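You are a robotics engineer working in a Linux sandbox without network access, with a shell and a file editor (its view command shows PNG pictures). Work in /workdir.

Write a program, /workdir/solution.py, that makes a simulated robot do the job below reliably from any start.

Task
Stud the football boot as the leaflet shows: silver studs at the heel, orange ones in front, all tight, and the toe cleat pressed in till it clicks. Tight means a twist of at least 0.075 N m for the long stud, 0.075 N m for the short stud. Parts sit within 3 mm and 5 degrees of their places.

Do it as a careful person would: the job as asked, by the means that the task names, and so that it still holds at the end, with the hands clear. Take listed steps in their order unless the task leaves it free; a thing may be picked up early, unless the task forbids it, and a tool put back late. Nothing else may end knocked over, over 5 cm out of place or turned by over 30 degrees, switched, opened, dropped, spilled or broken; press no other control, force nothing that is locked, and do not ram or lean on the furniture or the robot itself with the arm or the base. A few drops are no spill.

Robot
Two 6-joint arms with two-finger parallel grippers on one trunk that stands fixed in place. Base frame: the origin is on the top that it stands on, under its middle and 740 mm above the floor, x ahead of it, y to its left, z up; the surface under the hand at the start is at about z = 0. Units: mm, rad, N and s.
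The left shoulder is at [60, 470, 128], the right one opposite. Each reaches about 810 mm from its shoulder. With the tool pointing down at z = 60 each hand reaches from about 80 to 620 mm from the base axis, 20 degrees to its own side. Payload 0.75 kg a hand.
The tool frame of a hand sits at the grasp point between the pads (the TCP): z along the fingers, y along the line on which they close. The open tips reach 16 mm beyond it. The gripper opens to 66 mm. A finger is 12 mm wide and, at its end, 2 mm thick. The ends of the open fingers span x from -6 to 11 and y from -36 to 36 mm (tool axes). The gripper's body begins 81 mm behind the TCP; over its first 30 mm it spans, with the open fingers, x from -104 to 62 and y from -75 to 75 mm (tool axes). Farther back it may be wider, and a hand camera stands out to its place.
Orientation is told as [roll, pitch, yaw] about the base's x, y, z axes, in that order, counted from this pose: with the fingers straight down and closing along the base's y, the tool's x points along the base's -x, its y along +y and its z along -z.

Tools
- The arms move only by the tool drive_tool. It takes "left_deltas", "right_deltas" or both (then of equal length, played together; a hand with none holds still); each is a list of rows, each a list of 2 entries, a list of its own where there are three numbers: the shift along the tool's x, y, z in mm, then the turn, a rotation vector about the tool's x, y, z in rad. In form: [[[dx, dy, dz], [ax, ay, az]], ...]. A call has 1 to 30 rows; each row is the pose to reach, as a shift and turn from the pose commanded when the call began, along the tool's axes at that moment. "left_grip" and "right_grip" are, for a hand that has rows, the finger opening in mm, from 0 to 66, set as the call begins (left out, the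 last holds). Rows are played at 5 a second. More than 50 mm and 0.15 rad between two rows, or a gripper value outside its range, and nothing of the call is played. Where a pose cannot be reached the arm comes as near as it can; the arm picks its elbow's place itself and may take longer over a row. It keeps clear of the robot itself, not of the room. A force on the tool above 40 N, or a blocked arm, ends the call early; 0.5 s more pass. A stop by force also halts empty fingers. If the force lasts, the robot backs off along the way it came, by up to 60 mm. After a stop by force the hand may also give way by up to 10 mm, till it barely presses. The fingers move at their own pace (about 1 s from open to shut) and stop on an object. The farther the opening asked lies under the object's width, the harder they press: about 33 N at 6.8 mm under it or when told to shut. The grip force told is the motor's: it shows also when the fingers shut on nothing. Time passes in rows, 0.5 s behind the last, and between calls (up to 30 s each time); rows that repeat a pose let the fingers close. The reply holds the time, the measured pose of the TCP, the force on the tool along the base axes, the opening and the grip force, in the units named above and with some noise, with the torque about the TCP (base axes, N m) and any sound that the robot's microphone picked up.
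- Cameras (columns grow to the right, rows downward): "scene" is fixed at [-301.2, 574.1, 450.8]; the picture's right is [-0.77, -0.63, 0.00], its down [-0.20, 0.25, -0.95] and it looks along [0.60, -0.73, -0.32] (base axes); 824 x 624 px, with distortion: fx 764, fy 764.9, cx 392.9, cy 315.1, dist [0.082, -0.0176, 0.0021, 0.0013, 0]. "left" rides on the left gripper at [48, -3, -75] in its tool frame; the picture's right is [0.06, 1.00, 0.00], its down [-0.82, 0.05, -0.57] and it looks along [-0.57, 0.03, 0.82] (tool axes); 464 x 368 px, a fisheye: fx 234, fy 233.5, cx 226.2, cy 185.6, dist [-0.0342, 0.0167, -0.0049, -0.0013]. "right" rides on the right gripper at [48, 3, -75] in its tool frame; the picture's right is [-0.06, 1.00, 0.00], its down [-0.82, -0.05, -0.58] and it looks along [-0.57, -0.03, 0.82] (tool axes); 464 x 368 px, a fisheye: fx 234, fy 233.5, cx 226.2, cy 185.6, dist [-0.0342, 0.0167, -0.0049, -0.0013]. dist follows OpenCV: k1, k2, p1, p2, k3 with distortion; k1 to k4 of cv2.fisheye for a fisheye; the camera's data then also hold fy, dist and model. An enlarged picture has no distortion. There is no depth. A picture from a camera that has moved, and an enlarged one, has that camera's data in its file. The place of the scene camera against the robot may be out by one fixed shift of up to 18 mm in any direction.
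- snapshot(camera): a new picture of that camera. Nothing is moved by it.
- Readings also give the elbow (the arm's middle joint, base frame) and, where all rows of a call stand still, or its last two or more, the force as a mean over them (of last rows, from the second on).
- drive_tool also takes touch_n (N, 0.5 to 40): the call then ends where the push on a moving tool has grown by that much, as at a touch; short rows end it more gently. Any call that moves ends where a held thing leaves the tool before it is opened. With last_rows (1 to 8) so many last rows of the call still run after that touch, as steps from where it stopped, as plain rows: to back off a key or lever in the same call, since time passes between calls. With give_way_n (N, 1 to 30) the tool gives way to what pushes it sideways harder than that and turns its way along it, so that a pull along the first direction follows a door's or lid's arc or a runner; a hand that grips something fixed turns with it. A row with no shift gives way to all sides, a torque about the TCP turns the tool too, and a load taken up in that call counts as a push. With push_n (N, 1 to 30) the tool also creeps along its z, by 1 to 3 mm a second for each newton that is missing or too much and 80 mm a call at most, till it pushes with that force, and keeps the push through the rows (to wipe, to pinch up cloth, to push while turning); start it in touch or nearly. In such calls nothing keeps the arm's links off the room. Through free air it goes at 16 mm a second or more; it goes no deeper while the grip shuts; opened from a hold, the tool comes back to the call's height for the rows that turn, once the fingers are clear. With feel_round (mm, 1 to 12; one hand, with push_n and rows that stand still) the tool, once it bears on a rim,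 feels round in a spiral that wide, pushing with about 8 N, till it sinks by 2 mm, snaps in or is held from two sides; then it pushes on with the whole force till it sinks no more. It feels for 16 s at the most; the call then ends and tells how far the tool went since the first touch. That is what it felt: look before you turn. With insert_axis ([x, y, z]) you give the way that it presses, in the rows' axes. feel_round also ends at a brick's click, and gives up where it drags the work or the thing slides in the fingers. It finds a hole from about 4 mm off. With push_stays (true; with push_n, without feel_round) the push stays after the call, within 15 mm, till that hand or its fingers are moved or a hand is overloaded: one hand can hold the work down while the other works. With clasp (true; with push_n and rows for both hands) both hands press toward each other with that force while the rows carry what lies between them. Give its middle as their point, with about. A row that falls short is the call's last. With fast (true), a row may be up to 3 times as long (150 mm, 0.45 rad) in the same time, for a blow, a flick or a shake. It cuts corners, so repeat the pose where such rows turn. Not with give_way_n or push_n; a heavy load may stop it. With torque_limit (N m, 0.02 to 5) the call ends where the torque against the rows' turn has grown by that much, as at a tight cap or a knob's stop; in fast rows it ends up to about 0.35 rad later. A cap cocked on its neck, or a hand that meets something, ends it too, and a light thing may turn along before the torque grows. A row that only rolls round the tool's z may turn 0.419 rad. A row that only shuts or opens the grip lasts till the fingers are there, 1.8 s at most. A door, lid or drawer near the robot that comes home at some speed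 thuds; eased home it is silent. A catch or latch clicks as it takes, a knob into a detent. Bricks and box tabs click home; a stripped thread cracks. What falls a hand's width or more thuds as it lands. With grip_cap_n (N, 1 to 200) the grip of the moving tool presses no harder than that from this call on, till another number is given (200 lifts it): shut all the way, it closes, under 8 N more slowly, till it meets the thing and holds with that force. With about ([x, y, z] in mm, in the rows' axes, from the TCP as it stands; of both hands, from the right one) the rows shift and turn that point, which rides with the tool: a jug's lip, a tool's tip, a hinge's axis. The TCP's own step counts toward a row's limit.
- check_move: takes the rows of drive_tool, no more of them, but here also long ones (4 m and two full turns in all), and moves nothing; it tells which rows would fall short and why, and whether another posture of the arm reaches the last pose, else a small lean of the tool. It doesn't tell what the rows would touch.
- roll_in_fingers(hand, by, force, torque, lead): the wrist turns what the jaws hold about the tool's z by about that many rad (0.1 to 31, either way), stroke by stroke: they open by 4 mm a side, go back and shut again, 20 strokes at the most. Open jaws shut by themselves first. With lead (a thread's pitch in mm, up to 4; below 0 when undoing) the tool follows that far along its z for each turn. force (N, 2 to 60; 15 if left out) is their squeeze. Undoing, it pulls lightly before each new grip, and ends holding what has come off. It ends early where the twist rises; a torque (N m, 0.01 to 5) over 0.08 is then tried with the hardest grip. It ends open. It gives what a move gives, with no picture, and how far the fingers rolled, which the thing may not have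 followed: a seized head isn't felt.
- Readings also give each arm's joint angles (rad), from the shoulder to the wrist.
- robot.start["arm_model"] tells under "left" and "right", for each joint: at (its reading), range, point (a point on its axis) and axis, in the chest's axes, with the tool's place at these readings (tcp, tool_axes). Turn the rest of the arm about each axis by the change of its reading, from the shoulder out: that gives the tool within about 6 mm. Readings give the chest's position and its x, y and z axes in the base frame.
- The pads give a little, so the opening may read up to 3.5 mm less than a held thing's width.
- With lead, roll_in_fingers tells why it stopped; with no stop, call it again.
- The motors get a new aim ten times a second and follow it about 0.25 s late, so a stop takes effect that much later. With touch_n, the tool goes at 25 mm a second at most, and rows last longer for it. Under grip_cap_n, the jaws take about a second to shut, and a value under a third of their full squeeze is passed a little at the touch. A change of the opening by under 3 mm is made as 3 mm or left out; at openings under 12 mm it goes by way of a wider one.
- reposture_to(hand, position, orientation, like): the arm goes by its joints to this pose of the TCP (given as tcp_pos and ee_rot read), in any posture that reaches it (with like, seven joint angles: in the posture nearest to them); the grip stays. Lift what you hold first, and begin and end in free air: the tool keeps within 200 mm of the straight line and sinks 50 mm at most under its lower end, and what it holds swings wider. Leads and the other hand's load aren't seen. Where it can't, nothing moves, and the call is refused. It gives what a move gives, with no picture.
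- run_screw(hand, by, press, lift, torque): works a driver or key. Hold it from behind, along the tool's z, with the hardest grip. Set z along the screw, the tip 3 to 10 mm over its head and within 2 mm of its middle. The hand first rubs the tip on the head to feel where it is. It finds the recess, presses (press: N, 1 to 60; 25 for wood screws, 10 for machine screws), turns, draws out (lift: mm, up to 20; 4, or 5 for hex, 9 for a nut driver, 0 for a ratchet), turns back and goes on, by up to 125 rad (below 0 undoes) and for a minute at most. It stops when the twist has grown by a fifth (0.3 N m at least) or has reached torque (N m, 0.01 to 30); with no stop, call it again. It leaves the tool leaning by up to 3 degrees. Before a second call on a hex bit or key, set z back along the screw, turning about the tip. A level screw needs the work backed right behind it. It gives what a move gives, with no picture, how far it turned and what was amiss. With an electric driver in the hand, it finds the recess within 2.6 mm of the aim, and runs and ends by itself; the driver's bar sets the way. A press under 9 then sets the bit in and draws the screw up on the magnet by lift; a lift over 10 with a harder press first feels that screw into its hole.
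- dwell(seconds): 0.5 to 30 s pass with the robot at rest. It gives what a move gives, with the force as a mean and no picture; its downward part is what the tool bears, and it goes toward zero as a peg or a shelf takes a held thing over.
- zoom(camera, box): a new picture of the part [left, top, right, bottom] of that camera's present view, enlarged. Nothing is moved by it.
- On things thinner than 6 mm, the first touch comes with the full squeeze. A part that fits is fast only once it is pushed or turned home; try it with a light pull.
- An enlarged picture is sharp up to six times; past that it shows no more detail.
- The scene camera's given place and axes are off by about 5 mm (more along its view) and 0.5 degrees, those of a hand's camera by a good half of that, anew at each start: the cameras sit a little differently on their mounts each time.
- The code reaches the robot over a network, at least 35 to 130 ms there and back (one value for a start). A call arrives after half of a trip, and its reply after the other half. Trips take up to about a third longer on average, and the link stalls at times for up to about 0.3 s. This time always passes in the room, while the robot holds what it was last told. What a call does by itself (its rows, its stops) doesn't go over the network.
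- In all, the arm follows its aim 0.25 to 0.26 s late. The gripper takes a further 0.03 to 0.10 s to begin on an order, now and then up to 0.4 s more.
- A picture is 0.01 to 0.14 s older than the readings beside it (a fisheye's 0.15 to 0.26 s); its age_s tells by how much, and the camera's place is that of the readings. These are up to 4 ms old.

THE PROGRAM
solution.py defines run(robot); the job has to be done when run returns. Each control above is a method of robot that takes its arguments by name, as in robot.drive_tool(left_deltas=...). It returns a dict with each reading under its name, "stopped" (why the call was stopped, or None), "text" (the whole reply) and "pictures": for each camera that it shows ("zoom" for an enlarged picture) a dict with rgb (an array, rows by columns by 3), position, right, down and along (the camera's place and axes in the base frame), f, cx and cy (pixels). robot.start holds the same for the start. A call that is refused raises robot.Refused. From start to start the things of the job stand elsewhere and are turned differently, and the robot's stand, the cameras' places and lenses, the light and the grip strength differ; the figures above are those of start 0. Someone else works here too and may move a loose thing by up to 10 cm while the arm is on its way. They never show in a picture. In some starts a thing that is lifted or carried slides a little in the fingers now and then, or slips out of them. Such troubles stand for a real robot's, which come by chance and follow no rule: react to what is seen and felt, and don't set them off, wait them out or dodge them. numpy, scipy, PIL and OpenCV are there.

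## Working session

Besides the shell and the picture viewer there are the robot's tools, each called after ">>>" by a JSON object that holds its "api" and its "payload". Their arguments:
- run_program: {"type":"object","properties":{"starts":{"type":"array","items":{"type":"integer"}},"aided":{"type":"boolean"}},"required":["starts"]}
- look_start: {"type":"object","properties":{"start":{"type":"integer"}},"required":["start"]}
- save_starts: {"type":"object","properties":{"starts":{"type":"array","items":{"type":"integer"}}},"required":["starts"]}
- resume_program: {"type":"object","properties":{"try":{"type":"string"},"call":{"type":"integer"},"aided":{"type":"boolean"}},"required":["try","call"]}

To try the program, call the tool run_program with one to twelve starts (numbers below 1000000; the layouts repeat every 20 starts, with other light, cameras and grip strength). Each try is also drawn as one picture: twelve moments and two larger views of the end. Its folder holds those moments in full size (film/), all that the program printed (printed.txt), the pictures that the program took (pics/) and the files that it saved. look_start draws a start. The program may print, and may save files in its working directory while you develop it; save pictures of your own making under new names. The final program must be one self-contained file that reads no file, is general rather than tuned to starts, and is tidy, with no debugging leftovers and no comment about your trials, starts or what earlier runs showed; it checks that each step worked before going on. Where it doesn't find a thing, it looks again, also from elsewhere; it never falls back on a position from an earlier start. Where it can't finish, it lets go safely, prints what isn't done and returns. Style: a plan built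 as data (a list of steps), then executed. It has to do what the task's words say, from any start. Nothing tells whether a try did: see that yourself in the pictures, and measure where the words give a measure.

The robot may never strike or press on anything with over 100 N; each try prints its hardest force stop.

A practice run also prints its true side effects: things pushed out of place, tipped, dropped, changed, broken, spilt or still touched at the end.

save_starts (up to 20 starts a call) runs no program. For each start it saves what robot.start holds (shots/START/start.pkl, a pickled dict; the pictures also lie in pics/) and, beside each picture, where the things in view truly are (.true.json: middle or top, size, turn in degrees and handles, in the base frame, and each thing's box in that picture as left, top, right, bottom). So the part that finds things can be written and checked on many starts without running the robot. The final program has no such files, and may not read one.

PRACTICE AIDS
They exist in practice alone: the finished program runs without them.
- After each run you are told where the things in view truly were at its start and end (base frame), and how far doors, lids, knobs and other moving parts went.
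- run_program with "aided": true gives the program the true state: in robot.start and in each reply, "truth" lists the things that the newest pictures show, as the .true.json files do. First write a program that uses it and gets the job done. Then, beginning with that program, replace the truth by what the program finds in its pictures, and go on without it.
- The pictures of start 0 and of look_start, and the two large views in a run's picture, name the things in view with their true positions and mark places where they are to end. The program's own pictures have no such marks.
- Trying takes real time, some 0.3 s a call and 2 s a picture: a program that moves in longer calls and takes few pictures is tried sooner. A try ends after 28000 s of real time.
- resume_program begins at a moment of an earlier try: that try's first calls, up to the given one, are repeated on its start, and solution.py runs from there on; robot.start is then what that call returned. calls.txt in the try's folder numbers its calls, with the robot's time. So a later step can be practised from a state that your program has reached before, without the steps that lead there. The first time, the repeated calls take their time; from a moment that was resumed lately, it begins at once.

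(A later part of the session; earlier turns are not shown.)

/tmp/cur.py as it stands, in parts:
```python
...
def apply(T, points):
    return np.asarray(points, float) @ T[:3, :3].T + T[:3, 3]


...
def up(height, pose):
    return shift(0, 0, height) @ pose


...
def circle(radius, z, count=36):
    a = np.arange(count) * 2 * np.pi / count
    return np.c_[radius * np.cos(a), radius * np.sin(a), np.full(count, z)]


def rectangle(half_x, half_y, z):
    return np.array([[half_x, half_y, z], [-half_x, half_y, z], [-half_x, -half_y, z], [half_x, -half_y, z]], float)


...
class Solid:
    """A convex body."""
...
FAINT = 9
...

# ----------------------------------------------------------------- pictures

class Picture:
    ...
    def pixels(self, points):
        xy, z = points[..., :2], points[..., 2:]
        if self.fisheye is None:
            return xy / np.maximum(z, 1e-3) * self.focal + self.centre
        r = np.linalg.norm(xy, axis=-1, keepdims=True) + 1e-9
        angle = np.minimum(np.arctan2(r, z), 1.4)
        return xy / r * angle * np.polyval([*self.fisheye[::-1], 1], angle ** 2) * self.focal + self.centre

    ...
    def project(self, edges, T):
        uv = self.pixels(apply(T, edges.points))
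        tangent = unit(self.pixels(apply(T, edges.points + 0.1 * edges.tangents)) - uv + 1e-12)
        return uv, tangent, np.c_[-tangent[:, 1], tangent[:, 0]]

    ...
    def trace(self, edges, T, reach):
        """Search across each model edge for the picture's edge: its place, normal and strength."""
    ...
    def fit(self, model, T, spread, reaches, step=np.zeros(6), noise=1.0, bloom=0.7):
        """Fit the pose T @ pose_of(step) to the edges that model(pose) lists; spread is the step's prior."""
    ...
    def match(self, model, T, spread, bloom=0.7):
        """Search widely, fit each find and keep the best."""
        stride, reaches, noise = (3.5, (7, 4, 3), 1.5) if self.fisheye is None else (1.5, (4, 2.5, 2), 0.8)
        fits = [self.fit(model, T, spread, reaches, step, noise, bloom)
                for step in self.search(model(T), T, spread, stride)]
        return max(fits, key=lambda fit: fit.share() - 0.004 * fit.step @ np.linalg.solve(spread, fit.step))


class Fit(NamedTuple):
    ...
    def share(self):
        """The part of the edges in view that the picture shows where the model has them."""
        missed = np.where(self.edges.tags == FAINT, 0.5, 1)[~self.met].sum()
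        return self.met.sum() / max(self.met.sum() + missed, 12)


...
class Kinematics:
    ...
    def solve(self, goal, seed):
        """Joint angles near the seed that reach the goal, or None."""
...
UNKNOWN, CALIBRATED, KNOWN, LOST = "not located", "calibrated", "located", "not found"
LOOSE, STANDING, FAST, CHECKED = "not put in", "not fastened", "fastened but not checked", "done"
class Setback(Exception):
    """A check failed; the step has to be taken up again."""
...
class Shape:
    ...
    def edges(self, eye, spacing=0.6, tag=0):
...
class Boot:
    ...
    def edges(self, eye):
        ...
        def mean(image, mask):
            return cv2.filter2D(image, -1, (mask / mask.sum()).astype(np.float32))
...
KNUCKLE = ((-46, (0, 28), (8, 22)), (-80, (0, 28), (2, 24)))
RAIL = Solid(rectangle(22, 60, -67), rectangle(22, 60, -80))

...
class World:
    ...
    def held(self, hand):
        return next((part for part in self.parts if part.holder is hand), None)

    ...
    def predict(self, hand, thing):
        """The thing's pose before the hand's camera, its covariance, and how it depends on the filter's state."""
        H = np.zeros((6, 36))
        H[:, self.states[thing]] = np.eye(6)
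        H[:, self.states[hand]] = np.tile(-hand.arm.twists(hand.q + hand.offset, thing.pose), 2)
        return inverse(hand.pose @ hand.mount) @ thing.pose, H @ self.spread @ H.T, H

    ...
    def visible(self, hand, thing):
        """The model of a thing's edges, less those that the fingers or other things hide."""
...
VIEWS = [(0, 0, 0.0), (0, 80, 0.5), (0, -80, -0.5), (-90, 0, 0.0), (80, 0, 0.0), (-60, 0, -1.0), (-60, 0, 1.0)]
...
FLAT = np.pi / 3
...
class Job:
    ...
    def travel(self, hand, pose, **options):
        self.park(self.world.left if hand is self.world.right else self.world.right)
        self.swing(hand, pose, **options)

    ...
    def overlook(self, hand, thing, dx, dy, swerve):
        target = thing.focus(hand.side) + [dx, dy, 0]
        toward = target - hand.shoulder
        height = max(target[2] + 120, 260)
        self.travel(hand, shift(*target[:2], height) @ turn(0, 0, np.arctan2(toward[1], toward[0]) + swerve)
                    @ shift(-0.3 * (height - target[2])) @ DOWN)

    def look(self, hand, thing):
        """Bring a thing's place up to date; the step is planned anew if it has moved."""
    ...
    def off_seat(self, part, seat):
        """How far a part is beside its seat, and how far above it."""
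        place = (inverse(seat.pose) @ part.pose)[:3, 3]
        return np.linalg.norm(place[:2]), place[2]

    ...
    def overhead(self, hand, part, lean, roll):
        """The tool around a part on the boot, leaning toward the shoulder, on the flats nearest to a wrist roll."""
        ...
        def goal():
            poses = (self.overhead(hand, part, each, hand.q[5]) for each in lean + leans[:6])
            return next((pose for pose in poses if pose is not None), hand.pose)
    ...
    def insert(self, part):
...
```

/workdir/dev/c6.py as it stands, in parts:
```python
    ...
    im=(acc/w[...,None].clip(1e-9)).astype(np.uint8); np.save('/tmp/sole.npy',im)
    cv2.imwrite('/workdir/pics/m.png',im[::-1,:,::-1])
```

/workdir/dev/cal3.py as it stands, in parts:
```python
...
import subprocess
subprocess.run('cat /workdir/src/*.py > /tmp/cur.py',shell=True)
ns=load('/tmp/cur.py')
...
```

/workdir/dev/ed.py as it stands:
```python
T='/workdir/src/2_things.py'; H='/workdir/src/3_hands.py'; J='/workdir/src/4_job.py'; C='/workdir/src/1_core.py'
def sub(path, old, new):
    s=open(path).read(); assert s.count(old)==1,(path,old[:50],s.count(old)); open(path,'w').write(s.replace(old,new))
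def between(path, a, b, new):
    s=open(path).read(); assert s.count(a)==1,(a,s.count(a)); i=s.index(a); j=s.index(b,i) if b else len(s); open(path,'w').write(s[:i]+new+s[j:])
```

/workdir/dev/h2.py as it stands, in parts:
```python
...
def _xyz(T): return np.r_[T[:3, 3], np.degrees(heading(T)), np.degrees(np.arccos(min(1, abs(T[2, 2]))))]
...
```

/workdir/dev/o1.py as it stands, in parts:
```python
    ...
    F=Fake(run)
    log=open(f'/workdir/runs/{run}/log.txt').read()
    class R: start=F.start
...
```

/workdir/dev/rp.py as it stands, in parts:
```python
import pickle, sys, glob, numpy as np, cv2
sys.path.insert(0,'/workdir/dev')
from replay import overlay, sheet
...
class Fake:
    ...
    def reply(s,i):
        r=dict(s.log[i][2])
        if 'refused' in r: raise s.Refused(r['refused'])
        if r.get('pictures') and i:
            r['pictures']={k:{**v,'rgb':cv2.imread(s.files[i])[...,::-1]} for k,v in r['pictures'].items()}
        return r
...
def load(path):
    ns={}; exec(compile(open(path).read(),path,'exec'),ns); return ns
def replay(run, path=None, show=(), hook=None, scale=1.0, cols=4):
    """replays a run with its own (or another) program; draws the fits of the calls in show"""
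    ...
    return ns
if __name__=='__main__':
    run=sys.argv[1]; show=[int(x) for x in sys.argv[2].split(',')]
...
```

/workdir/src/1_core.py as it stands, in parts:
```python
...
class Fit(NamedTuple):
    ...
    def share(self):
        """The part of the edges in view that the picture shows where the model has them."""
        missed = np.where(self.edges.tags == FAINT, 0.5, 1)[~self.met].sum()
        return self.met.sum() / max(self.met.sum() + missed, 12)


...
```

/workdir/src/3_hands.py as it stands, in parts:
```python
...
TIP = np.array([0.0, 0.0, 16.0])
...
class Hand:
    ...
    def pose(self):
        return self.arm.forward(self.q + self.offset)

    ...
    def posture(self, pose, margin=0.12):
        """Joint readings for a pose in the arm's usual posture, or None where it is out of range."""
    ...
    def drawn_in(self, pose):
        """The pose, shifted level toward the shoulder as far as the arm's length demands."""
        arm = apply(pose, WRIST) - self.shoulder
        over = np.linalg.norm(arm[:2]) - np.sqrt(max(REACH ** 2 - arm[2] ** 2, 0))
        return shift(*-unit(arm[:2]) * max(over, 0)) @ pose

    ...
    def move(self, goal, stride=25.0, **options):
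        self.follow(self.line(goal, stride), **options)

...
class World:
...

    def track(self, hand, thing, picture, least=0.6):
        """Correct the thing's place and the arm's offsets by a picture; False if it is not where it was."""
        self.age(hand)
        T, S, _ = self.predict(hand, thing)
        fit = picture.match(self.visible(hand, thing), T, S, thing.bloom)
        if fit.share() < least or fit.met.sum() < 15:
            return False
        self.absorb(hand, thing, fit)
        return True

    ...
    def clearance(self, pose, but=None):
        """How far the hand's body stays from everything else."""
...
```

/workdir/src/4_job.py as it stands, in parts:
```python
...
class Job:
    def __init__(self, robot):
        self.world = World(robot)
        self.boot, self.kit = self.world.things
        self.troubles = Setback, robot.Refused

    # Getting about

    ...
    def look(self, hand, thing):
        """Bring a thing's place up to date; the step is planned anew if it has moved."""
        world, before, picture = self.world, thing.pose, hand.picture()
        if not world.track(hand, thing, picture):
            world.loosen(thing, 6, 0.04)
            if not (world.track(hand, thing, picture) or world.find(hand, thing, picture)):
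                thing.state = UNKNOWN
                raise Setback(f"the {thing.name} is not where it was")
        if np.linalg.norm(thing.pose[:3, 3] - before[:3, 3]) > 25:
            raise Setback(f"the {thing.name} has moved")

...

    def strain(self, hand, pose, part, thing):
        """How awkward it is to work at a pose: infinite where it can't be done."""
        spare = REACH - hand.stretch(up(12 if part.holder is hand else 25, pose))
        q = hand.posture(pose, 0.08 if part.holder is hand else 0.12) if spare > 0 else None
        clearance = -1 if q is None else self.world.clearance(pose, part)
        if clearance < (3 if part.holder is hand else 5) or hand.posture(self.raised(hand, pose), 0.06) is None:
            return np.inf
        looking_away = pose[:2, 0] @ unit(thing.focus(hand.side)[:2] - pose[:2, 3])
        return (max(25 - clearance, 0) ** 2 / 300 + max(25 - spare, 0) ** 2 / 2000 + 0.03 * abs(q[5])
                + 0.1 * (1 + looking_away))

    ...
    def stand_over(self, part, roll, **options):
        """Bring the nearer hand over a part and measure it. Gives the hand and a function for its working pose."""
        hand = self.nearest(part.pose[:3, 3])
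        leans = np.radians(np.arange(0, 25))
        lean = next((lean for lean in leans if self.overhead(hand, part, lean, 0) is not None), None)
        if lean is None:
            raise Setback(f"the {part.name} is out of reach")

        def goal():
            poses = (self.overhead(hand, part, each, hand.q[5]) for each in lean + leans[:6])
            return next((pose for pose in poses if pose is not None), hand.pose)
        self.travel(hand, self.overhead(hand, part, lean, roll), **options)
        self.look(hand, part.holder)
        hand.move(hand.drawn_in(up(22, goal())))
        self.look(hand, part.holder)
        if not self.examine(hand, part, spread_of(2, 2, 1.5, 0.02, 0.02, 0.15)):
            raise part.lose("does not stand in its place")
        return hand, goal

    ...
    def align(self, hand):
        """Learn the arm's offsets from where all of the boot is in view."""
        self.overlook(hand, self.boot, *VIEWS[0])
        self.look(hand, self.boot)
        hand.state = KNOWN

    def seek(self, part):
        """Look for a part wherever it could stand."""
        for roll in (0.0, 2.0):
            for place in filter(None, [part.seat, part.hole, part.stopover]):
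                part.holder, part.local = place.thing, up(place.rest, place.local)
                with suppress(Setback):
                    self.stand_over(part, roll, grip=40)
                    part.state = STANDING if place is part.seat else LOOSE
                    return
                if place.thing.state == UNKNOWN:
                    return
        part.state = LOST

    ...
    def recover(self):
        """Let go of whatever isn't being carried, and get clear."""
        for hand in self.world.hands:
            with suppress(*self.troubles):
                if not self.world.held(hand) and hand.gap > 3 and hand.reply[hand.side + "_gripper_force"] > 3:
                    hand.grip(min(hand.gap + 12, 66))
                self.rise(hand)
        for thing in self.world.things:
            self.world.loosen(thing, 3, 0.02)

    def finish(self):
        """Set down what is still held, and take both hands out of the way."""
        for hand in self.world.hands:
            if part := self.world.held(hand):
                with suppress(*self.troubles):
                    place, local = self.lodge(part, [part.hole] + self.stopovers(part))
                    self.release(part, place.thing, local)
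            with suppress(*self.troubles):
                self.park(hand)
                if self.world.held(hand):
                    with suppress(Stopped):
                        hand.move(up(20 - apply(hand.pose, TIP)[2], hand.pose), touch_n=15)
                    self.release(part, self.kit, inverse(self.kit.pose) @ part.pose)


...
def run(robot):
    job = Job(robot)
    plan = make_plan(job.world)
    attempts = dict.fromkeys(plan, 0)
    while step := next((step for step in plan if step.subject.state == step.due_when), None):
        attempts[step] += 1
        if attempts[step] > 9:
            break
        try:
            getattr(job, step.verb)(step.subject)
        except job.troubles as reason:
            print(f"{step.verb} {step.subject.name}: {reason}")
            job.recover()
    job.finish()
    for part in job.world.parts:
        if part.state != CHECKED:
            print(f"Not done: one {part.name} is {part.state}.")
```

```bash
cd /workdir && sed -n 700,760p runs/025_start313/log.txt | cut -c1-175
```

```text
 720 1265.7    measure toe cleat share 0.99 step [ 0.07 -0.09 -0.09  0.21  0.06  0.17] local [ 2.37  0.09 17.59 -0.17  0.21] in tool [ 2.37  0.09 17.59] []
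 720 1265.7 LODGE toe cleat 
 722 1271.1    track l boot True share 0.91 n 389 step [-0.22 -1.39  1.44] pose [282.93  82.74 162.61   8.59   0.11]
 724 1272.9    measure toe cleat share 0.98 step [ 0.01  0.03  0.01  0.06  0.04 -0.19] local [ 2.39  0.06 17.58  0.02  0.28] in tool [ 2.39  0.06 17.58] []
 725 1272.9    track l boot True share 0.86 n 387 step [ 0.24 -0.6   0.38] pose [283.19  82.62 162.58   8.56   0.11]
 726 1275.4    settle l [ 0.24 -0.43  0.33]
 727 1275.4    track l boot True share 0.80 n 382 step [ 0.04 -0.08  0.21] pose [283.33  82.55 162.56   8.54   0.12]
 727 1275.4    off_seat [0.44 8.38]
 728 1277.8    trim l [ 0.47 -0.17  3.96] sag [ 0.93 20.15 20.53 -0.93 -5.64  0.71] fr [1.09 0.94 0.59 0.52 0.5  1.25]
 729 1277.8    track l boot True share 0.79 n 363 step [ 0.12 -0.17 -0.08] pose [283.5   82.46 162.52   8.53   0.12]
 730 1277.8    measure toe cleat share 0.98 step [ 0.1  -0.01  0.18 -0.03 -0.29  0.  ] local [ 2.49  0.07 17.4   0.02  0.3 ] in tool [ 2.49  0.07 17.4 ] []
 730 1277.8    off_seat [0.33 5.59]
 731 1280.4    trim l [ 1.19 -0.76  5.92] sag [ 0.93 20.15 20.53 -0.93 -5.64  0.71] fr [1.09 0.94 0.59 0.52 0.5  1.25]
 732 1280.4    track l boot True share 0.79 n 372 step [0.15 0.12 0.16] pose [283.53  82.46 162.52   8.52   0.12]
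 733 1280.4    measure toe cleat share 0.98 step [-0.01  0.02 -0.01  0.03  0.02 -0.08] local [ 2.48  0.05 17.41  0.1   0.31] in tool [ 2.48  0.05 17.41] []
 733 1280.4    off_seat [1.36 6.14]
 734 1282.9    trim l [ 0.83 -1.38  3.35] sag [ 0.93 20.15 20.53 -0.93 -5.64  0.71] fr [1.09 0.94 0.59 0.52 0.5  1.25]
 735 1282.9    track l boot True share 0.78 n 357 step [-0.18 -0.13 -0.18] pose [283.57  82.42 162.51   8.51   0.12]
 736 1282.9    measure toe cleat share 0.98 step [ 0.02 -0.01  0.02 -0.04 -0.03  0.03] local [ 2.5   0.06 17.39  0.07  0.3 ] in tool [ 2.5   0.06 17.39] []
 736 1282.9    off_seat [1.62 3.14]
 737 1285.3    trim l [ 0.91 -1.69  4.25] sag [ 0.93 20.15 20.53 -0.93 -5.64  0.71] fr [1.09 0.94 0.59 0.52 0.5  1.25]
 738 1285.3    track l boot True share 0.77 n 361 step [-0.    0.03 -0.06] pose [283.61  82.4  162.5    8.51   0.12]
 739 1285.3    measure toe cleat share 0.99 step [-0.01 -0.   -0.01 -0.01 -0.02  0.04] local [ 2.49  0.06 17.4   0.02  0.31] in tool [ 2.49  0.06 17.4 ] []
 739 1285.3    off_seat [1.9  2.84]
 739 1285.3 !! SETBACK the toe cleat has not gone into its place
 739 1285.3 RECOVER
 740 1288.0 INSERT toe cleat
 740 1288.0 LODGE toe cleat 
 742 1289.6    track l boot True share 0.88 n 458 step [-0.43 -0.09  0.19] pose [283.54  82.89 162.48   8.63   0.1 ]
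 744 1292.0    measure toe cleat share 0.98 step [-0.1   0.   -0.16  0.05  0.3  -0.04] local [ 2.39  0.06 17.56  0.06  0.28] in tool [ 2.39  0.06 17.56] []
 745 1292.0    track l boot True share 0.87 n 397 step [ 0.01 -0.22  0.72] pose [283.72  82.87 162.48   8.63   0.1 ]
 747 1296.3    trim l [ 0.08  0.15 -0.07] sag [-1.09 24.51  3.68 -0.9   2.67  0.83] fr [1.03 0.94 1.19 0.5  1.14 1.26]
 747 1296.3    settle l [ 0.08  0.15 -0.07]
 748 1296.3    track l boot True share 0.82 n 375 step [ 0.23 -0.8   0.  ] pose [283.86  82.48 162.41   8.65   0.12]
 748 1296.3    off_seat [0.65 8.02]
 749 1298.8    trim l [ 0.3  -0.17  0.43] sag [-1.09 24.51  3.68 -0.9   2.67  0.83] fr [1.03 0.94 1.19 0.5  1.14 1.26]
 750 1298.8    track l boot True share 0.81 n 348 step [0.26 0.14 0.23] pose [283.83  82.42 162.41   8.64   0.12]
 751 1298.8    measure toe cleat share 0.99 step [ 0.1  -0.01  0.19 -0.1  -0.29  0.05] local [ 2.5   0.07 17.37  0.01  0.27] in tool [ 2.5   0.07 17.37] []
 751 1298.8    off_seat [0.26 1.45]
 751 1298.8 PRESS toe cleat
 752 1302.6    drive: heard: snap
 753 1304.4    push True q7 0.59 F [-5.1, 6.7, 5.8] T [-0.24, -0.11, -0.01] gap 10.90 32.90
 754 1305.6    grip (23.7,) q7 0.59 F [0.7, -1.6, 6.5] T [0.02, 0.1, -0.02] gap 23.80 0.00
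 756 1309.0    renew l [-0.42  0.47  2.79  4.    5.   -0.04]
 756 1309.0    renew l [-0.42  0.47  2.79  4.    5.   -0.04]
 756 1309.0 INSPECT silver stud
 756 1309.0    renew l [-0.42  0.47  2.79  4.    5.   -0.04]
 756 1309.0    renew l [-0.42  0.47  2.79  4.    5.   -0.04]
 758 1312.0    track l boot True share 0.89 n 326 step [-0.09 -1.65 -0.09] pose [283.58  81.23 162.54   8.8    0.12]
 760 1314.3    track l boot True share 0.82 n 333 step [ 0.2  -0.13  0.24] pose [283.49  81.05 162.56   8.8    0.12]
 761 1314.3    measure silver stud share 0.88 step [ 0.27  0.06 -0.62 -0.03  0.52  0.42] local [-96.57 -21.35  -0.62 -75.51   0.52] in tool [-1.01 -0.96 41.99] []
 761 1314.3    off_seat [ 0.28 -0.62]
 761 1314.3 INSPECT silver stud
 764 1319.5    track l boot True share 0.86 n 279 step [-0.58 -0.25 -0.15] pose [283.53  81.04 162.54   8.75   0.11]
 766 1321.8    track l boot True share 0.88 n 251 step [-0.07 -0.26  0.51] pose [283.52  81.05 162.53   8.73   0.11]
 767 1321.8    measure silver stud share 0.93 step [ 0.42  0.09 -0.96  0.02  0.67 -0.2 ] local [-96.62  20.48  -0.96 -91.54   0.67] in tool [-2.02  0.83 39.58] []
 767 1321.8    off_seat [ 0.43 -0.96]
 767 1321.8 INSPECT orange stud
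 770 1327.2    track l boot True share 0.88 n 368 step [-0.16  0.67  0.39] pose [283.26  81.43 162.56   8.81   0.11]
 772 1329.5    track l boot True share 0.91 n 391 step [ 0.14 -0.39  0.46] pose [283.6   81.19 162.53   8.74   0.13]
 773 1329.5    measure orange stud share 0.96 step [ 0.1  -0.17  0.05  0.28 -0.15 -0.23] local [71.49 27.35  0.05 43.58  0.32] in tool [-0.61  0.46 40.52] []
```

```bash
cd /workdir && for s in 314 309; do echo == $s; grep -E "track . boot|^ *[0-9]+ +[0-9.]+ (INSERT|SCREW|PRESS|INSPECT)" runs/025_start$s/log.txt | awk '/INSERT|SCREW|PRESS|INSPECT/{if(last)print "      ", last; print $1,$3,$4; last=""; next}{i=index($0,"pose"); last=$4" "substr($0,i)}' | paste - - | cut -c1-110 | head -17; done
```

```text
== 314
       l pose [260.23  33.2  163.17  -4.3    0.87]	23 INSERT silver
       l pose [262.37  32.82 162.72  -5.25   0.91]	52 SCREW silver
       l pose [262.36  33.04 162.77  -5.26   0.95]	130 INSERT silver
       l pose [260.93  33.36 162.81  -4.37   0.85]	164 SCREW silver
       l pose [261.05  33.43 162.77  -4.32   0.85]	241 INSERT orange
       r pose [262.33  35.82 163.38  -3.9    0.79]	271 SCREW orange
       l pose [259.83  36.55 163.21  -3.7    0.66]	347 INSERT orange
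       r pose [260.25  36.68 163.55  -3.75   0.6 ]	379 SCREW orange
       l pose [260.73  36.31 163.46  -3.84   0.56]	458 INSERT orange
       r pose [259.63  34.92 163.42  -3.99   0.54]	491 SCREW orange
       r pose [259.65  35.03 163.38  -4.     0.55]	571 INSERT orange
       r pose [260.04  35.55 163.31  -4.4    0.56]	598 SCREW orange
       l pose [261.28  34.63 163.47  -4.55   0.55]	677 INSERT toe
       r pose [261.37  34.37 163.57  -4.5    0.52]	711 PRESS toe
716 INSPECT silver	       l pose [260.44  33.92 163.51  -4.44   0.56]
722 INSPECT silver	       l pose [260.55  33.86 163.38  -4.54   0.56]
728 INSPECT orange	       l pose [261.48  33.31 163.33  -4.67   0.54]
== 309
       l pose [258.22 -31.08 162.74  -5.4    0.76]	19 INSERT silver
       l pose [258.02 -29.78 163.22  -6.28   0.97]	46 SCREW silver
       r pose [257.94 -29.95 163.18  -6.45   0.95]	121 INSERT silver
       l pose [258.32 -29.36 163.23  -6.75   0.96]	150 SCREW silver
       l pose [258.36 -29.16 163.23  -6.7    0.97]	229 INSERT orange
       r pose [258.38 -29.63 162.8   -7.14   1.14]	259 INSERT orange
       r pose [257.25 -31.63 162.71  -7.31   1.15]	276 SCREW orange
       r pose [258.39 -31.08 162.81  -7.12   1.17]	361 INSERT orange
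       r pose [258.52 -30.93 163.02  -7.15   1.14]	389 SCREW orange
       r pose [258.44 -30.9  163.04  -7.15   1.13]	464 INSERT orange
       r pose [257.71 -31.19 163.08  -7.15   1.17]	495 SCREW orange
       r pose [257.08 -31.35 163.06  -7.27   1.22]	576 INSERT orange
       r pose [256.94 -31.71 162.97  -7.16   1.28]	606 SCREW orange
       r pose [256.94 -31.72 162.98  -7.14   1.27]	682 INSERT toe
       r pose [257.67 -32.32 162.98  -7.11   1.23]	708 PRESS toe
713 INSPECT silver	       r pose [257.54 -31.54 162.99  -7.1    1.26]
718 INSPECT silver	       l pose [257.05 -32.19 163.3   -7.     1.27]
```

```bash
cd /workdir && cat > dev/rail.py <<'EOF'
import sys, re, glob, numpy as np, cv2
sys.path.insert(0,'/workdir/dev')
from rp import Fake, load
ns=load('/tmp/cur.py'); ims=[]
rows=[]
for run in sorted(r.split('/')[-1] for r in glob.glob('/workdir/runs/02[45]_*')):
    F=Fake(run)
    for l in open(f'/workdir/runs/{run}/log.txt'):
        m=re.match(r'\s*(\d+)\s+\S+\s+calibrate (\w+) True \[(.*)\]',l)
        if m:
            i=int(m[1])-2; p=np.array(m[3].split(),float)
            rows.append((p[2]+0.2*(p[0]-48)*-1,run,i,m[2],p))
rows.sort(key=lambda r:r[0])
for _,run,i,side,p in rows[:9]+rows[12::8]:
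    F=Fake(run); d=F.reply(i)['pictures'][side]; pic=ns['Picture'](d)
    h=ns['Hand'](F,side); mount=h.mount.copy(); mount[:3,3]=p
    im=cv2.resize((255*(np.asarray(d['rgb'])/255.)**0.6).astype(np.uint8)[...,::-1],None,fx=1.3,fy=1.3)
    for (x,z),c in (((22,-67),(0,0,255)),((22,-72.5),(0,255,0))):
        pts=np.c_[np.full(41,x),np.linspace(-20,20,41),np.full(41,z)]
        for u,v in pic.pixels(ns['apply'](ns['inverse'](mount),pts)): cv2.circle(im,(int(u*1.3),int(v*1.3)),1,c,-1)
    im=im[330:].copy(); cv2.putText(im,f'{run[-3:]}{side[0]} {p}',(150,20),0,0.5,(0,255,255),1); ims.append(im)
while len(ims)%3: ims.append(ims[0]*0)
cv2.imwrite('/workdir/pics/m.png',np.vstack([np.hstack(ims[k:k+3]) for k in range(0,len(ims),3)]))
EOF
cat src/*.py > /tmp/cur.py; python dev/rail.py
```

```text
(no output)
```

View /workdir/pics/m.png

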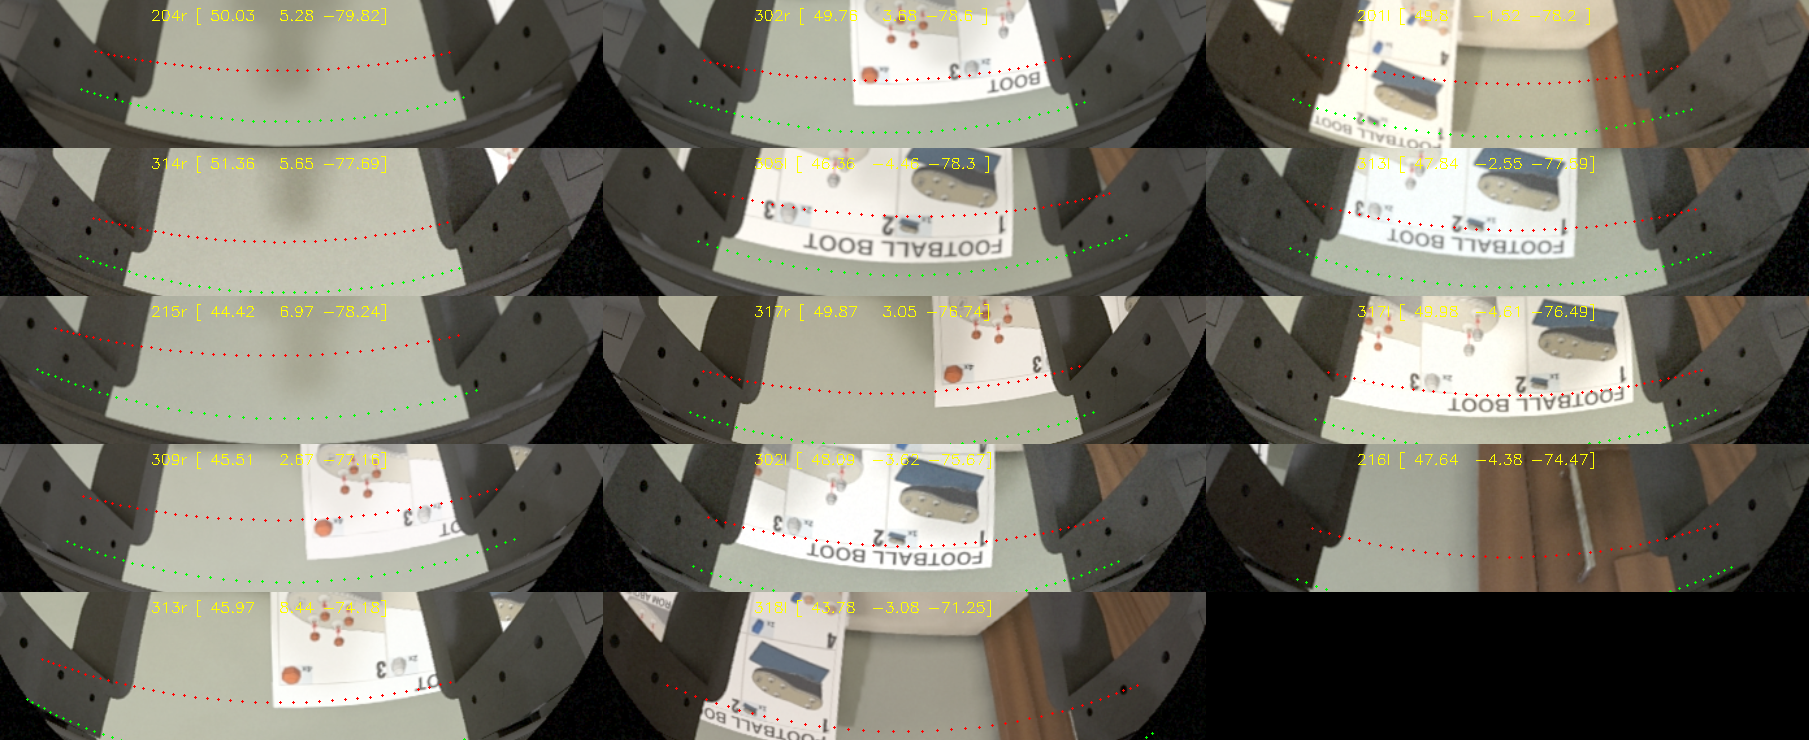

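```bash
cd /workdir && cat > dev/dump.py <<'EOF'
import sys, pickle, numpy as np, io, contextlib
sys.path.insert(0,'/workdir/dev')
from rp import replay
def dump(run):
    out=[]
    def hook(ns,F):
        W=ns['World']; t0=W.track
        def track(s,hand,thing,pic,*a,**k):
            s.age(hand)
            if not out or out[-1]['i']!=pic.i:
                out.append(dict(run=run,i=pic.i,side=hand.side,thing=thing.name,q=hand.q.copy(),bias=hand.bias.copy(),gap=hand.gap,mount=hand.mount.copy(),
                  boot=s.boot.pose.copy(),kit=s.kit.pose.copy(),spread=s.spread.copy(),parts=[(p.holder.name,p.local.copy(),p.state) for p in s.parts]))
            age=s.age; s.age=lambda h:None
            r=t0(s,hand,thing,pic,*a,**k); del s.age
            out[-1].update(ok=r,share=pic.last[1].share()); return r
        W.track=track
    with contextlib.redirect_stdout(io.StringIO()) as f: replay(run,hook=hook)
    pickle.dump(out,open(f'/workdir/runs/{run}/tracks.pkl','wb'))
    sh=np.array([o['share'] for o in out if o['thing']=='boot'])
    print(run,len(out),'min boot shares',np.sort(sh)[:5].round(2),f.getvalue()[-40:].replace('\n',' '),flush=True)
for r in sys.argv[1:]: dump(r)
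EOF
export OMP_NUM_THREADS=1 OPENBLAS_NUM_THREADS=1; time (ls runs | grep -E '^02[45]' | xargs -P2 -n3 python dev/dump.py 2>&1 | cut -c1-130)
```

```text
024_start201 81 min boot shares [0.74 0.75 0.82 0.82 0.83] he right hand does not get to its place 
024_start206 78 min boot shares [0.82 0.83 0.85 0.85 0.87] 
024_start207 80 min boot shares [0.81 0.82 0.82 0.83 0.83] 
024_start202 82 min boot shares [0.62 0.73 0.76 0.77 0.78] he right hand does not get to its place 
024_start208 80 min boot shares [0.84 0.85 0.87 0.87 0.88] 
024_start204 78 min boot shares [0.72 0.78 0.79 0.84 0.85] 
024_start209 82 min boot shares [0.82 0.82 0.83 0.86 0.87] the left hand does not get to its place 
024_start215 79 min boot shares [0.79 0.79 0.81 0.82 0.83] eft hand's fingertips are not seen well 
024_start210 84 min boot shares [0.83 0.86 0.87 0.87 0.87] he right hand does not get to its place 
024_start216 83 min boot shares [0.82 0.83 0.83 0.84 0.84] 
024_start219 79 min boot shares [0.84 0.86 0.88 0.89 0.89] 
024_start214 83 min boot shares [0.75 0.8  0.84 0.85 0.86] he right hand does not get to its place 
025_start303 79 min boot shares [0.77 0.83 0.86 0.87 0.87] 
025_start300 78 min boot shares [0.75 0.75 0.82 0.83 0.84] 
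025_start301 78 min boot shares [0.71 0.73 0.75 0.8  0.82] 
025_start305 87 min boot shares [0.77 0.82 0.83 0.86 0.86] 
025_start302 77 min boot shares [0.77 0.79 0.81 0.82 0.82] 
025_start309 81 min boot shares [0.78 0.79 0.8  0.8  0.8 ] orange stud has not gone into its place 
025_start311 39 min boot shares [0.47 0.47 0.48 0.51 0.51]  Not done: one toe cleat is not put in. 
025_start314 80 min boot shares [0.75 0.78 0.83 0.83 0.84] 
025_start312 81 min boot shares [0.75 0.78 0.81 0.81 0.82] 
025_start317 83 min boot shares [0.74 0.75 0.75 0.76 0.76] 
025_start313 94 min boot shares [0.74 0.77 0.78 0.79 0.79] e toe cleat has not gone into its place 
025_start318 80 min boot shares [0.68 0.75 0.76 0.79 0.84] 
real	7m7.798s
user	13m40.230s
sys	0m5.954s
```

```bash
cd /workdir && PYTHONPATH=dev python - <<'EOF'
from ed import *
sub(H,"RAIL = Solid(rectangle(22, 60, -67), rectangle(22, 60, -80))","RAIL = Solid(rectangle(22, 60, -73.5), rectangle(22, 60, -80))")
EOF
cat src/*.py > /tmp/cur.py
cat > dev/trk.py <<'EOF'
import sys, glob, pickle, numpy as np
sys.path.insert(0,'/workdir/dev')
from rp import Fake, load
ns=load('/tmp/cur.py')
def states():
    return [o for f in sorted(glob.glob('/workdir/runs/*/tracks.pkl')) for o in pickle.load(open(f,'rb'))]
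_F={}
def build(o):
    if o['run'] not in _F: _F.clear(); _F[o['run']]=Fake(o['run'])
    F=_F[o['run']]; w=ns['World'](F); h=getattr(w,o['side'])
    h.q=h.last_seen=o['q']; h.bias=o['bias'].copy(); h.gap=o['gap']; h.mount=o['mount']
    w.boot.pose=o['boot']; w.kit.pose=o['kit']; w.boot.state=w.kit.state=ns['KNOWN']; w.spread=o['spread'].copy()
    named={x.name:x for x in w.hands+w.things}
    for p,(hn,l,s) in zip(w.parts,o['parts']): p.holder,p.local,p.state=named[hn],l,s
    pic=ns['Picture'](F.reply(o['i'])['pictures'][o['side']])
    return w,h,named[o['thing']],pic
def one(w,h,th,pic):
    T,S,_=w.predict(h,th); fit=pic.match(w.visible(h,th),T,S,th.bloom)
    if not len(fit.edges): return None
    P=T@ns['pose_of'](fit.step); found,normal,strength=pic.trace(fit.edges,P,2)
    miss=((pic.project(fit.edges,P)[0]-found)*normal).sum(1)
    return dict(tags=fit.edges.tags,met=fit.met,strength=strength,miss=miss,step=fit.step,share=fit.share(),maha=fit.step@np.linalg.solve(S,fit.step))
if __name__=='__main__':
    k=int(sys.argv[1]); rng=np.random.default_rng(k); out=[]
    S=[o for o in states() if o['thing']=='boot']; S=[o for j,o in enumerate(S) if o['share']<0.8 or j%12==0]
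    for o in S[k::2]:
        w,h,th,pic=build(o); rec=dict(run=o['run'],i=o['i'],old=o['share'],held=w.held(h) is not None,true=one(w,h,th,pic),moved=[])
        for loosen in (0,0,1):
            w,h,th,pic=build(o); a=rng.uniform(0,6.28); d=rng.uniform(25,100)
            th.pose=ns['shift'](d*np.cos(a),d*np.sin(a))@th.pose
            if loosen: w.loosen(th,6,0.04)
            rec['moved'].append((d,loosen,one(w,h,th,pic)))
        out.append(rec)
    pickle.dump(out,open(f'/tmp/trk{k}.pkl','wb')); print(len(out))
EOF
export OMP_NUM_THREADS=1 OPENBLAS_NUM_THREADS=1; time (python dev/trk.py 0 & python dev/trk.py 1; wait)
python - <<'EOF'
import pickle,numpy as np
R=sum((pickle.load(open(f'/tmp/trk{k}.pkl','rb')) for k in (0,1)),[])
for r in sorted(R,key=lambda r:r['true']['share'])[:14]: t=r['true']; print(r['run'],r['i'],'old %.2f new %.2f'%(r['old'],t['share']),len(t['met']),t['met'].sum(),'faint',(t['tags']==9).sum(),t['met'][t['tags']==9].sum())
M=[(m['share'],m['met'].sum(),len(m['met']),round(d),l,round(m['maha'],1),r['run'],r['i']) for r in R for d,l,m in r['moved'] if m and m['met'].sum()>=15]
print(len(M)); [print('%.2f'%m[0],*m[1:]) for m in sorted(M,reverse=True)[:14]]
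EOF
```

```text
93
92
024_start202 745 old 0.62 new 0.62 86 46 faint 34 11
025_start311 75 old 0.51 new 0.67 120 65 faint 61 15
025_start311 86 old 0.47 new 0.68 126 71 faint 61 18
025_start311 138 old 0.48 new 0.68 123 68 faint 59 13
025_start311 151 old 0.56 new 0.69 130 73 faint 59 11
025_start311 52 old 0.51 new 0.70 120 69 faint 60 18
025_start311 45 old 0.67 new 0.71 113 65 faint 53 11
025_start311 100 old 0.57 new 0.71 116 69 faint 60 23
025_start311 83 old 0.62 new 0.71 111 63 faint 55 11
025_start301 58 old 0.71 new 0.71 174 102 faint 80 19
025_start311 125 old 0.58 new 0.71 132 78 faint 61 16
024_start204 138 old 0.72 new 0.72 132 85 faint 77 48
025_start311 64 old 0.47 new 0.72 120 71 faint 59 15
025_start301 709 old 0.73 new 0.73 83 55 faint 33 18
413
0.94 191 204 32 0 19.1 025_start314 20
0.93 328 353 45 0 47.3 024_start201 20
0.92 327 354 26 0 8.4 024_start201 20
0.91 424 477 26 1 17.3 024_start207 739
0.74 57 84 25 1 15.8 025_start301 709
0.68 240 351 46 0 55.9 024_start202 16
0.67 45 84 26 1 16.4 025_start311 57
0.61 35 67 37 1 1.8 025_start313 161
0.54 164 309 48 1 5.6 025_start309 749
0.52 37 75 40 1 10.5 024_start216 241
0.47 16 43 79 0 7.3 025_start311 75
0.46 72 160 71 1 11.7 025_start312 167
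0.46 24 54 52 0 20.7 024_start214 734
0.46 79 173 75 1 4.3 025_start312 703
real	1m47.041s
user	3m21.968s
sys	0m1.209s
```

```bash
cd /workdir && python - <<'EOF'
import pickle,numpy as np
R=sum((pickle.load(open(f'/tmp/trk{k}.pkl','rb')) for k in (0,1)),[])
for tag in (0,1,2,3,4,5,9):
    m=np.concatenate([r['true']['met'][r['true']['tags']==tag] for r in R]); s=np.concatenate([r['true']['strength'][r['true']['tags']==tag] for r in R]); d=np.concatenate([r['true']['miss'][r['true']['tags']==tag] for r in R])
    mm=np.concatenate([x['met'][x['tags']==tag] for r in R for _,_,x in r['moved'] if x and x['share']<0.85])
    print(tag,len(m),'met %.2f'%m.mean(),'weak %.2f'%(s<=2).mean(),'off %.2f'%((s>2)&~m).mean(),'miss med %.2f'%np.median(d[s>2]),'| moved met %.2f'%mm.mean())
def sh(x,w):
    miss=np.where(x['tags']==9,w,1)[~x['met']].sum(); return x['met'].sum()/max(x['met'].sum()+miss,12)
for w in (0.5,0.3,0.15):
    t=np.sort([sh(r['true'],w) for r in R]); m=np.sort([sh(x,w) for r in R for _,_,x in r['moved'] if x and x['met'].sum()>=15 and x['share']<0.85])[::-1]
    print(w,t[:6].round(2),m[:10].round(2))
EOF
python dev/rp.py 024_start202 743,745 - 2.0 | tail -1
```

```text
0 3517 met 0.94 weak 0.01 off 0.04 miss med 0.69 | moved met 0.17
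1 15204 met 0.89 weak 0.06 off 0.05 miss med -0.02 | moved met 0.10
2 3125 met 0.85 weak 0.11 off 0.05 miss med -0.85 | moved met 0.21
3 2762 met 0.87 weak 0.06 off 0.07 miss med 0.62 | moved met 0.22
4 6677 met 0.94 weak 0.00 off 0.06 miss med 0.21 | moved met 0.11
5 4619 met 0.90 weak 0.02 off 0.09 miss med 0.06 | moved met 0.23
9 10098 met 0.61 weak 0.25 off 0.14 miss med 0.02 | moved met 0.17
0.5 [0.62 0.67 0.68 0.68 0.69 0.7 ] [0.74 0.68 0.67 0.61 0.54 0.52 0.47 0.46 0.46 0.46]
0.3 [0.66 0.74 0.74 0.75 0.75 0.76] [0.77 0.75 0.68 0.65 0.54 0.53 0.53 0.47 0.47 0.47]
0.15 [0.69 0.76 0.76 0.76 0.76 0.77] [0.82 0.79 0.69 0.68 0.58 0.54 0.54 0.49 0.48 0.48]
shown
```

View /workdir/pics/m.png

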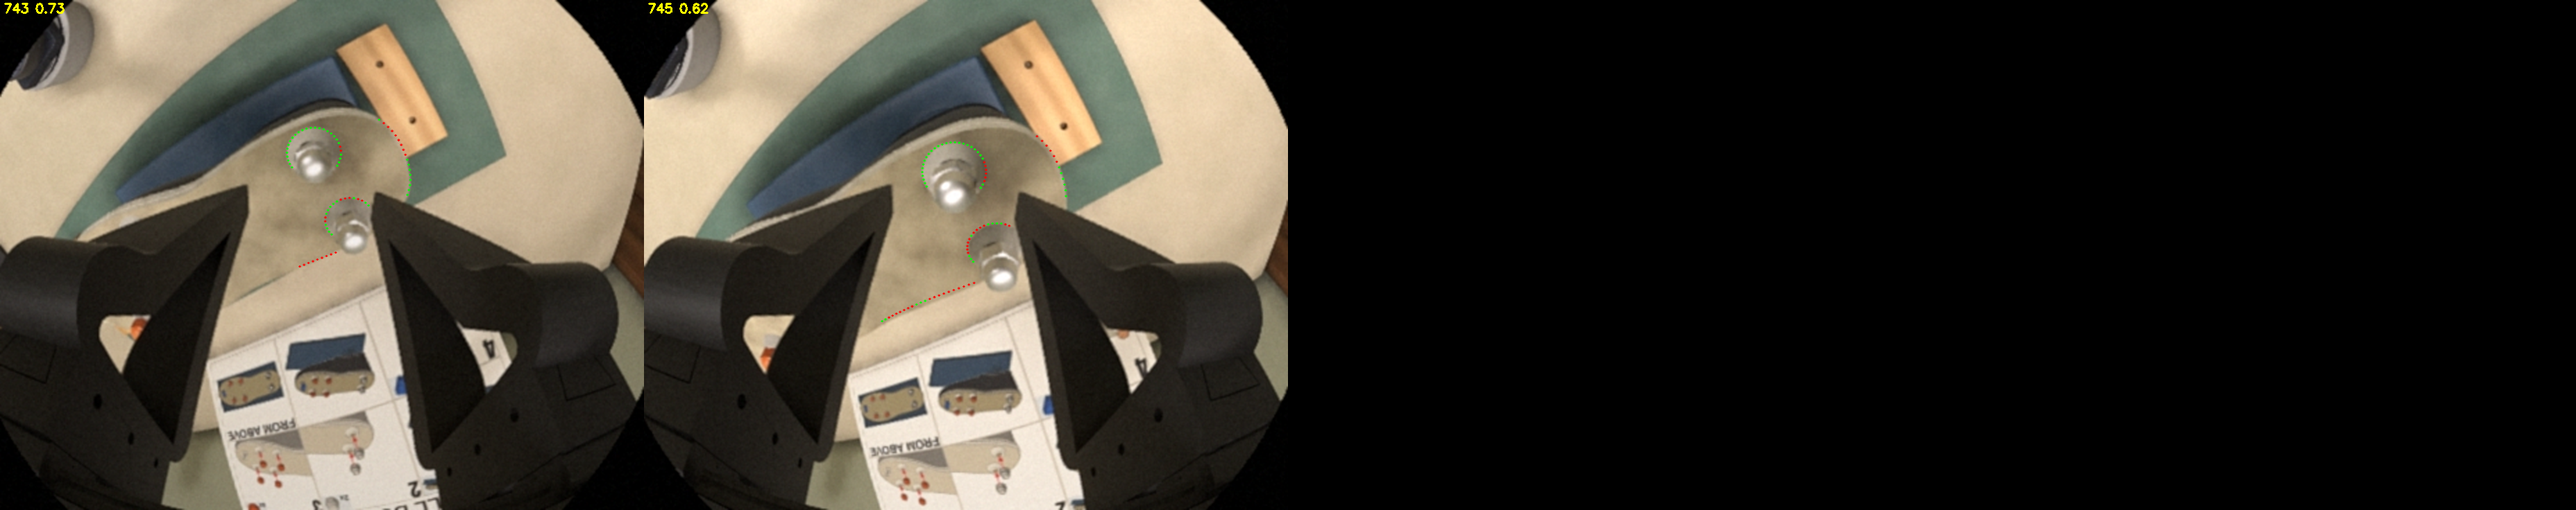

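```bash
cd /workdir && python - <<'EOF'
import pickle,numpy as np
R=sum((pickle.load(open(f'/tmp/trk{k}.pkl','rb')) for k in (0,1)),[])
print(np.sort([r['true']['maha'] for r in R])[::-1][:12].round(1))
def sh(x,w):
    miss=np.where(x['tags']==9,w,1)[~x['met']].sum(); return x['met'].sum()/max(x['met'].sum()+miss,12)
for l in (0,1): print(l,[(round(a,2),round(b)) for a,b in sorted([(float(sh(x,0.3)),float(x['maha'])) for r in R for _,ll,x in r['moved'] if x and ll==l and x['met'].sum()>=15],reverse=True)[:10]])
EOF
echo stopovers used in:; for f in runs/0*/log.txt; do awk -v f=$f '/LODGE/{if(prev=="L"){n++}; prev="L"} /SETBACK|SCREW|PRESS/{prev=""} END{if(n)print f,n}' $f; done
```

```text
[4.9 3.8 3.4 2.6 2.6 2.2 2.2 2.2 2.1 2.1 1.9 1.7]
0 [(0.94, 19), (0.93, 47), (0.92, 8), (0.68, 56), (0.53, 7), (0.47, 21), (0.44, 3), (0.4, 2), (0.37, 13), (0.37, 1)]
1 [(0.91, 17), (0.77, 16), (0.75, 16), (0.65, 2), (0.54, 6), (0.53, 11), (0.47, 7), (0.47, 12), (0.46, 4), (0.46, 4)]
stopovers used in:
runs/020_start10/log.txt 1
runs/020_start13/log.txt 1
runs/022_start113/log.txt 1
runs/022_start114/log.txt 1
runs/022_start125/log.txt 1
runs/023_start113/log.txt 1
runs/023_start116/log.txt 1
runs/023_start125/log.txt 1
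runs/024_start216/log.txt 1
runs/025_start305/log.txt 1
runs/025_start313/log.txt 1
```

```bash
cd /workdir && PYTHONPATH=dev python - <<'EOF'
from ed import *
sub(C,"np.where(self.edges.tags == FAINT, 0.5, 1)","np.where(self.edges.tags == FAINT, 0.3, 1)")
sub(H,"def track(self, hand, thing, picture, least=0.6):","def track(self, hand, thing, picture, least):")
sub(H,"if fit.share() < least or fit.met.sum() < 15:","if fit.share() < least or fit.met.sum() < 15 or fit.step @ np.linalg.solve(S, fit.step) > 14:")
sub(J,"if not world.track(hand, thing, picture):","if not world.track(hand, thing, picture, 0.55):")
sub(J,"if not (world.track(hand, thing, picture) or","if not (world.track(hand, thing, picture, 0.7) or")
sub(J,"""        self.troubles = Setback, robot.Refused
""","""        self.troubles = Setback, robot.Refused
        self.setbacks = []
""")
sub(J,"""    def strain(self, hand, pose, part, thing):
""","""    def setbacks_at(self, pose):
        \"\"\"How often the present step has gone wrong with a hand placed and turned about like that.\"\"\"
        return sum(np.linalg.norm((old - pose)[:2, 3]) < 70 and np.trace(old[:3, :3].T @ pose[:3, :3]) > 2.85
                   for poses in self.setbacks for old in poses)

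    def strain(self, hand, pose, part, thing):
""")
sub(J,"""        q = hand.posture(pose, 0.08 if part.holder is hand else 0.12) if spare > 0 else None
""","""        setbacks = self.setbacks_at(pose)
        q = hand.posture(pose, 0.08 if part.holder is hand else 0.12) if spare > 0 and setbacks < 3 else None
""")
sub(J,"                + 0.1 * (1 + looking_away))","                + 0.1 * (1 + looking_away) + 0.2 * setbacks)")
sub(J,"""        self.travel(hand, self.overhead(hand, part, lean, roll), **options)
        self.look(hand, part.holder)
        hand.move(hand.drawn_in(up(22, goal())))
""","""        self.travel(hand, self.overhead(hand, part, lean, roll + FLAT * (len(self.setbacks) % 3)), **options)
        self.look(hand, part.holder)
        height = next((height for height in (22, 50, 80) if self.world.clearance(up(height, goal()), part) > 5), 120)
        hand.move(hand.drawn_in(up(height, goal())))
""")
sub(J,"for roll in (0.0, 2.0):","for roll in (0.0, -2.0):")
sub(J,"self.overlook(hand, self.boot, *VIEWS[0])","self.overlook(hand, self.boot, *VIEWS[len(self.setbacks) % len(VIEWS)])")
sub(J,"""        \"\"\"Let go of whatever isn't being carried, and get clear.\"\"\"
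""","""        \"\"\"Note where the step went wrong, let go of whatever isn't being carried, and get clear.\"\"\"
        self.setbacks.append([hand.pose for hand in self.world.hands])
""")
sub(J,"""        \"\"\"Set down what is still held, and take both hands out of the way.\"\"\"
""","""        \"\"\"Set down what is still held, and take both hands out of the way.\"\"\"
        self.setbacks = []
""")
sub(J,"""    attempts = dict.fromkeys(plan, 0)
""","""    attempts, setbacks = dict.fromkeys(plan, 0), {step: [] for step in plan}
""")
sub(J,"""            break
        try:
""","""            break
        job.setbacks = setbacks[step]
        try:
""")
EOF
cat dev/b3.py | head -50; cat dev/mk.sh
```

```text
import sys,json,time,pickle; sys.path.insert(0,'/workdir/dev')
import numpy as np,glob
ns={}; exec(compile(''.join(open(f).read() for f in sorted(glob.glob('/workdir/src/*.py'))),'all','exec'),ns); globals().update(ns)
np.set_printoptions(precision=2,suppress=True,linewidth=200)
L=json.load(open('/workdir/dev/layouts.json')); L['10'][2]=[275,-25,10]
class R: Refused=ValueError
for k in (sys.argv[1:] or L):
    b,by,kp,ky=L[k]
    r=R(); r.start=pickle.load(open(f'/workdir/shots/{k}/start.pkl','rb'))
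    job=Job(r); w=job.world
    job.boot.pose=shift(b[0],b[1],163)@turn(0,0,np.radians(by)); job.kit.pose=shift(kp[0],kp[1],0)@turn(0,0,np.radians(ky))
    out=[]; t=time.time()
    for p in w.parts:
        sh=job.nearest(p.pose[:3,3]).shoulder
        p.seat=max(job.vacant(p.seats),key=lambda s:np.linalg.norm(s.pose[:3,3]-sh)); txt=''
        for n in range(3):
            place,way=next(((pl,wy) for pl in [p.seat]+job.stopovers(p) if (wy:=job.route(p,pl))),(None,None))
            if way is None: txt+='NONE'; break
            h,hold,width=way; c,tn=job.best_turn(h,p,place,hold); goal=place.pose@tn@up(place.rest,hold)
            txt+='%s%+3.0f w%2.0f c%2.0f/%2.0f'%(h.side[0],-np.degrees(np.arcsin(hold[2,0])),width,w.clearance(p.pose@hold,p),w.clearance(goal,p))
            p.holder,p.local=job.boot,place.local@tn
            if place is p.seat: break
            txt+=' > '
        out.append(txt)
    print(k.rjust(2),' | '.join(out),'%.1fs'%(time.time()-t))
#!/bin/bash
cd /workdir && cat src/*.py dev/h2.py $@ > solution.py && python -c "import solution"
```

```bash
cd /workdir && cat > dev/inj1.py <<'EOF'

_mp = make_plan
def make_plan(world):
    keep = world.parts[:3]
    return [s for s in _mp(world) if s.verb in ("calibrate", "locate", "align", "seek") or (s.verb == "insert" and s.subject in keep) or (s.verb == "screw" and s.subject is keep[2])]
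INJ = dict(blind=[], align=1, lose=1, screw=1)
_look = Job.look
def look(s, hand, thing):
    part = s.world.held(hand); low = apply(hand.pose, TIP)[2] < 182
    fail = False
    if hand.state == CALIBRATED and s.kit.state == KNOWN and INJ["align"]: INJ["align"] -= 1; fail = True
    if part is s.world.parts[0] and low:
        near = any(np.trace(R.T @ hand.pose[:3, :3]) > 2.93 for R in INJ["blind"])
        if not near and len(INJ["blind"]) < 2: INJ["blind"].append(hand.pose[:3, :3]); near = True
        fail = near and part.stopover is None
    if part is s.world.parts[1] and low and part.stopover is None and len(s.setbacks) < 3 and s.off_seat(part, part.seat)[0] < 10: fail = True
    if s.world.parts[2].state == STANDING and INJ["screw"]: INJ["screw"] -= 1; fail = True
    if fail:
        P("INJECT blind", _xyz(hand.pose), "q7", float(hand.q[5])); thing.state = UNKNOWN; raise Setback("blind")
    _look(s, hand, thing)
Job.look = look
_ex = Job.examine
def examine(s, hand, part, spread):
    if part is s.world.parts[2] and INJ["lose"]:
        INJ["lose"] -= 1; P("INJECT lose"); return False
    return _ex(s, hand, part, spread)
Job.examine = examine
EOF
dev/mk.sh dev/inj1.py
```

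```text
(no output)
```

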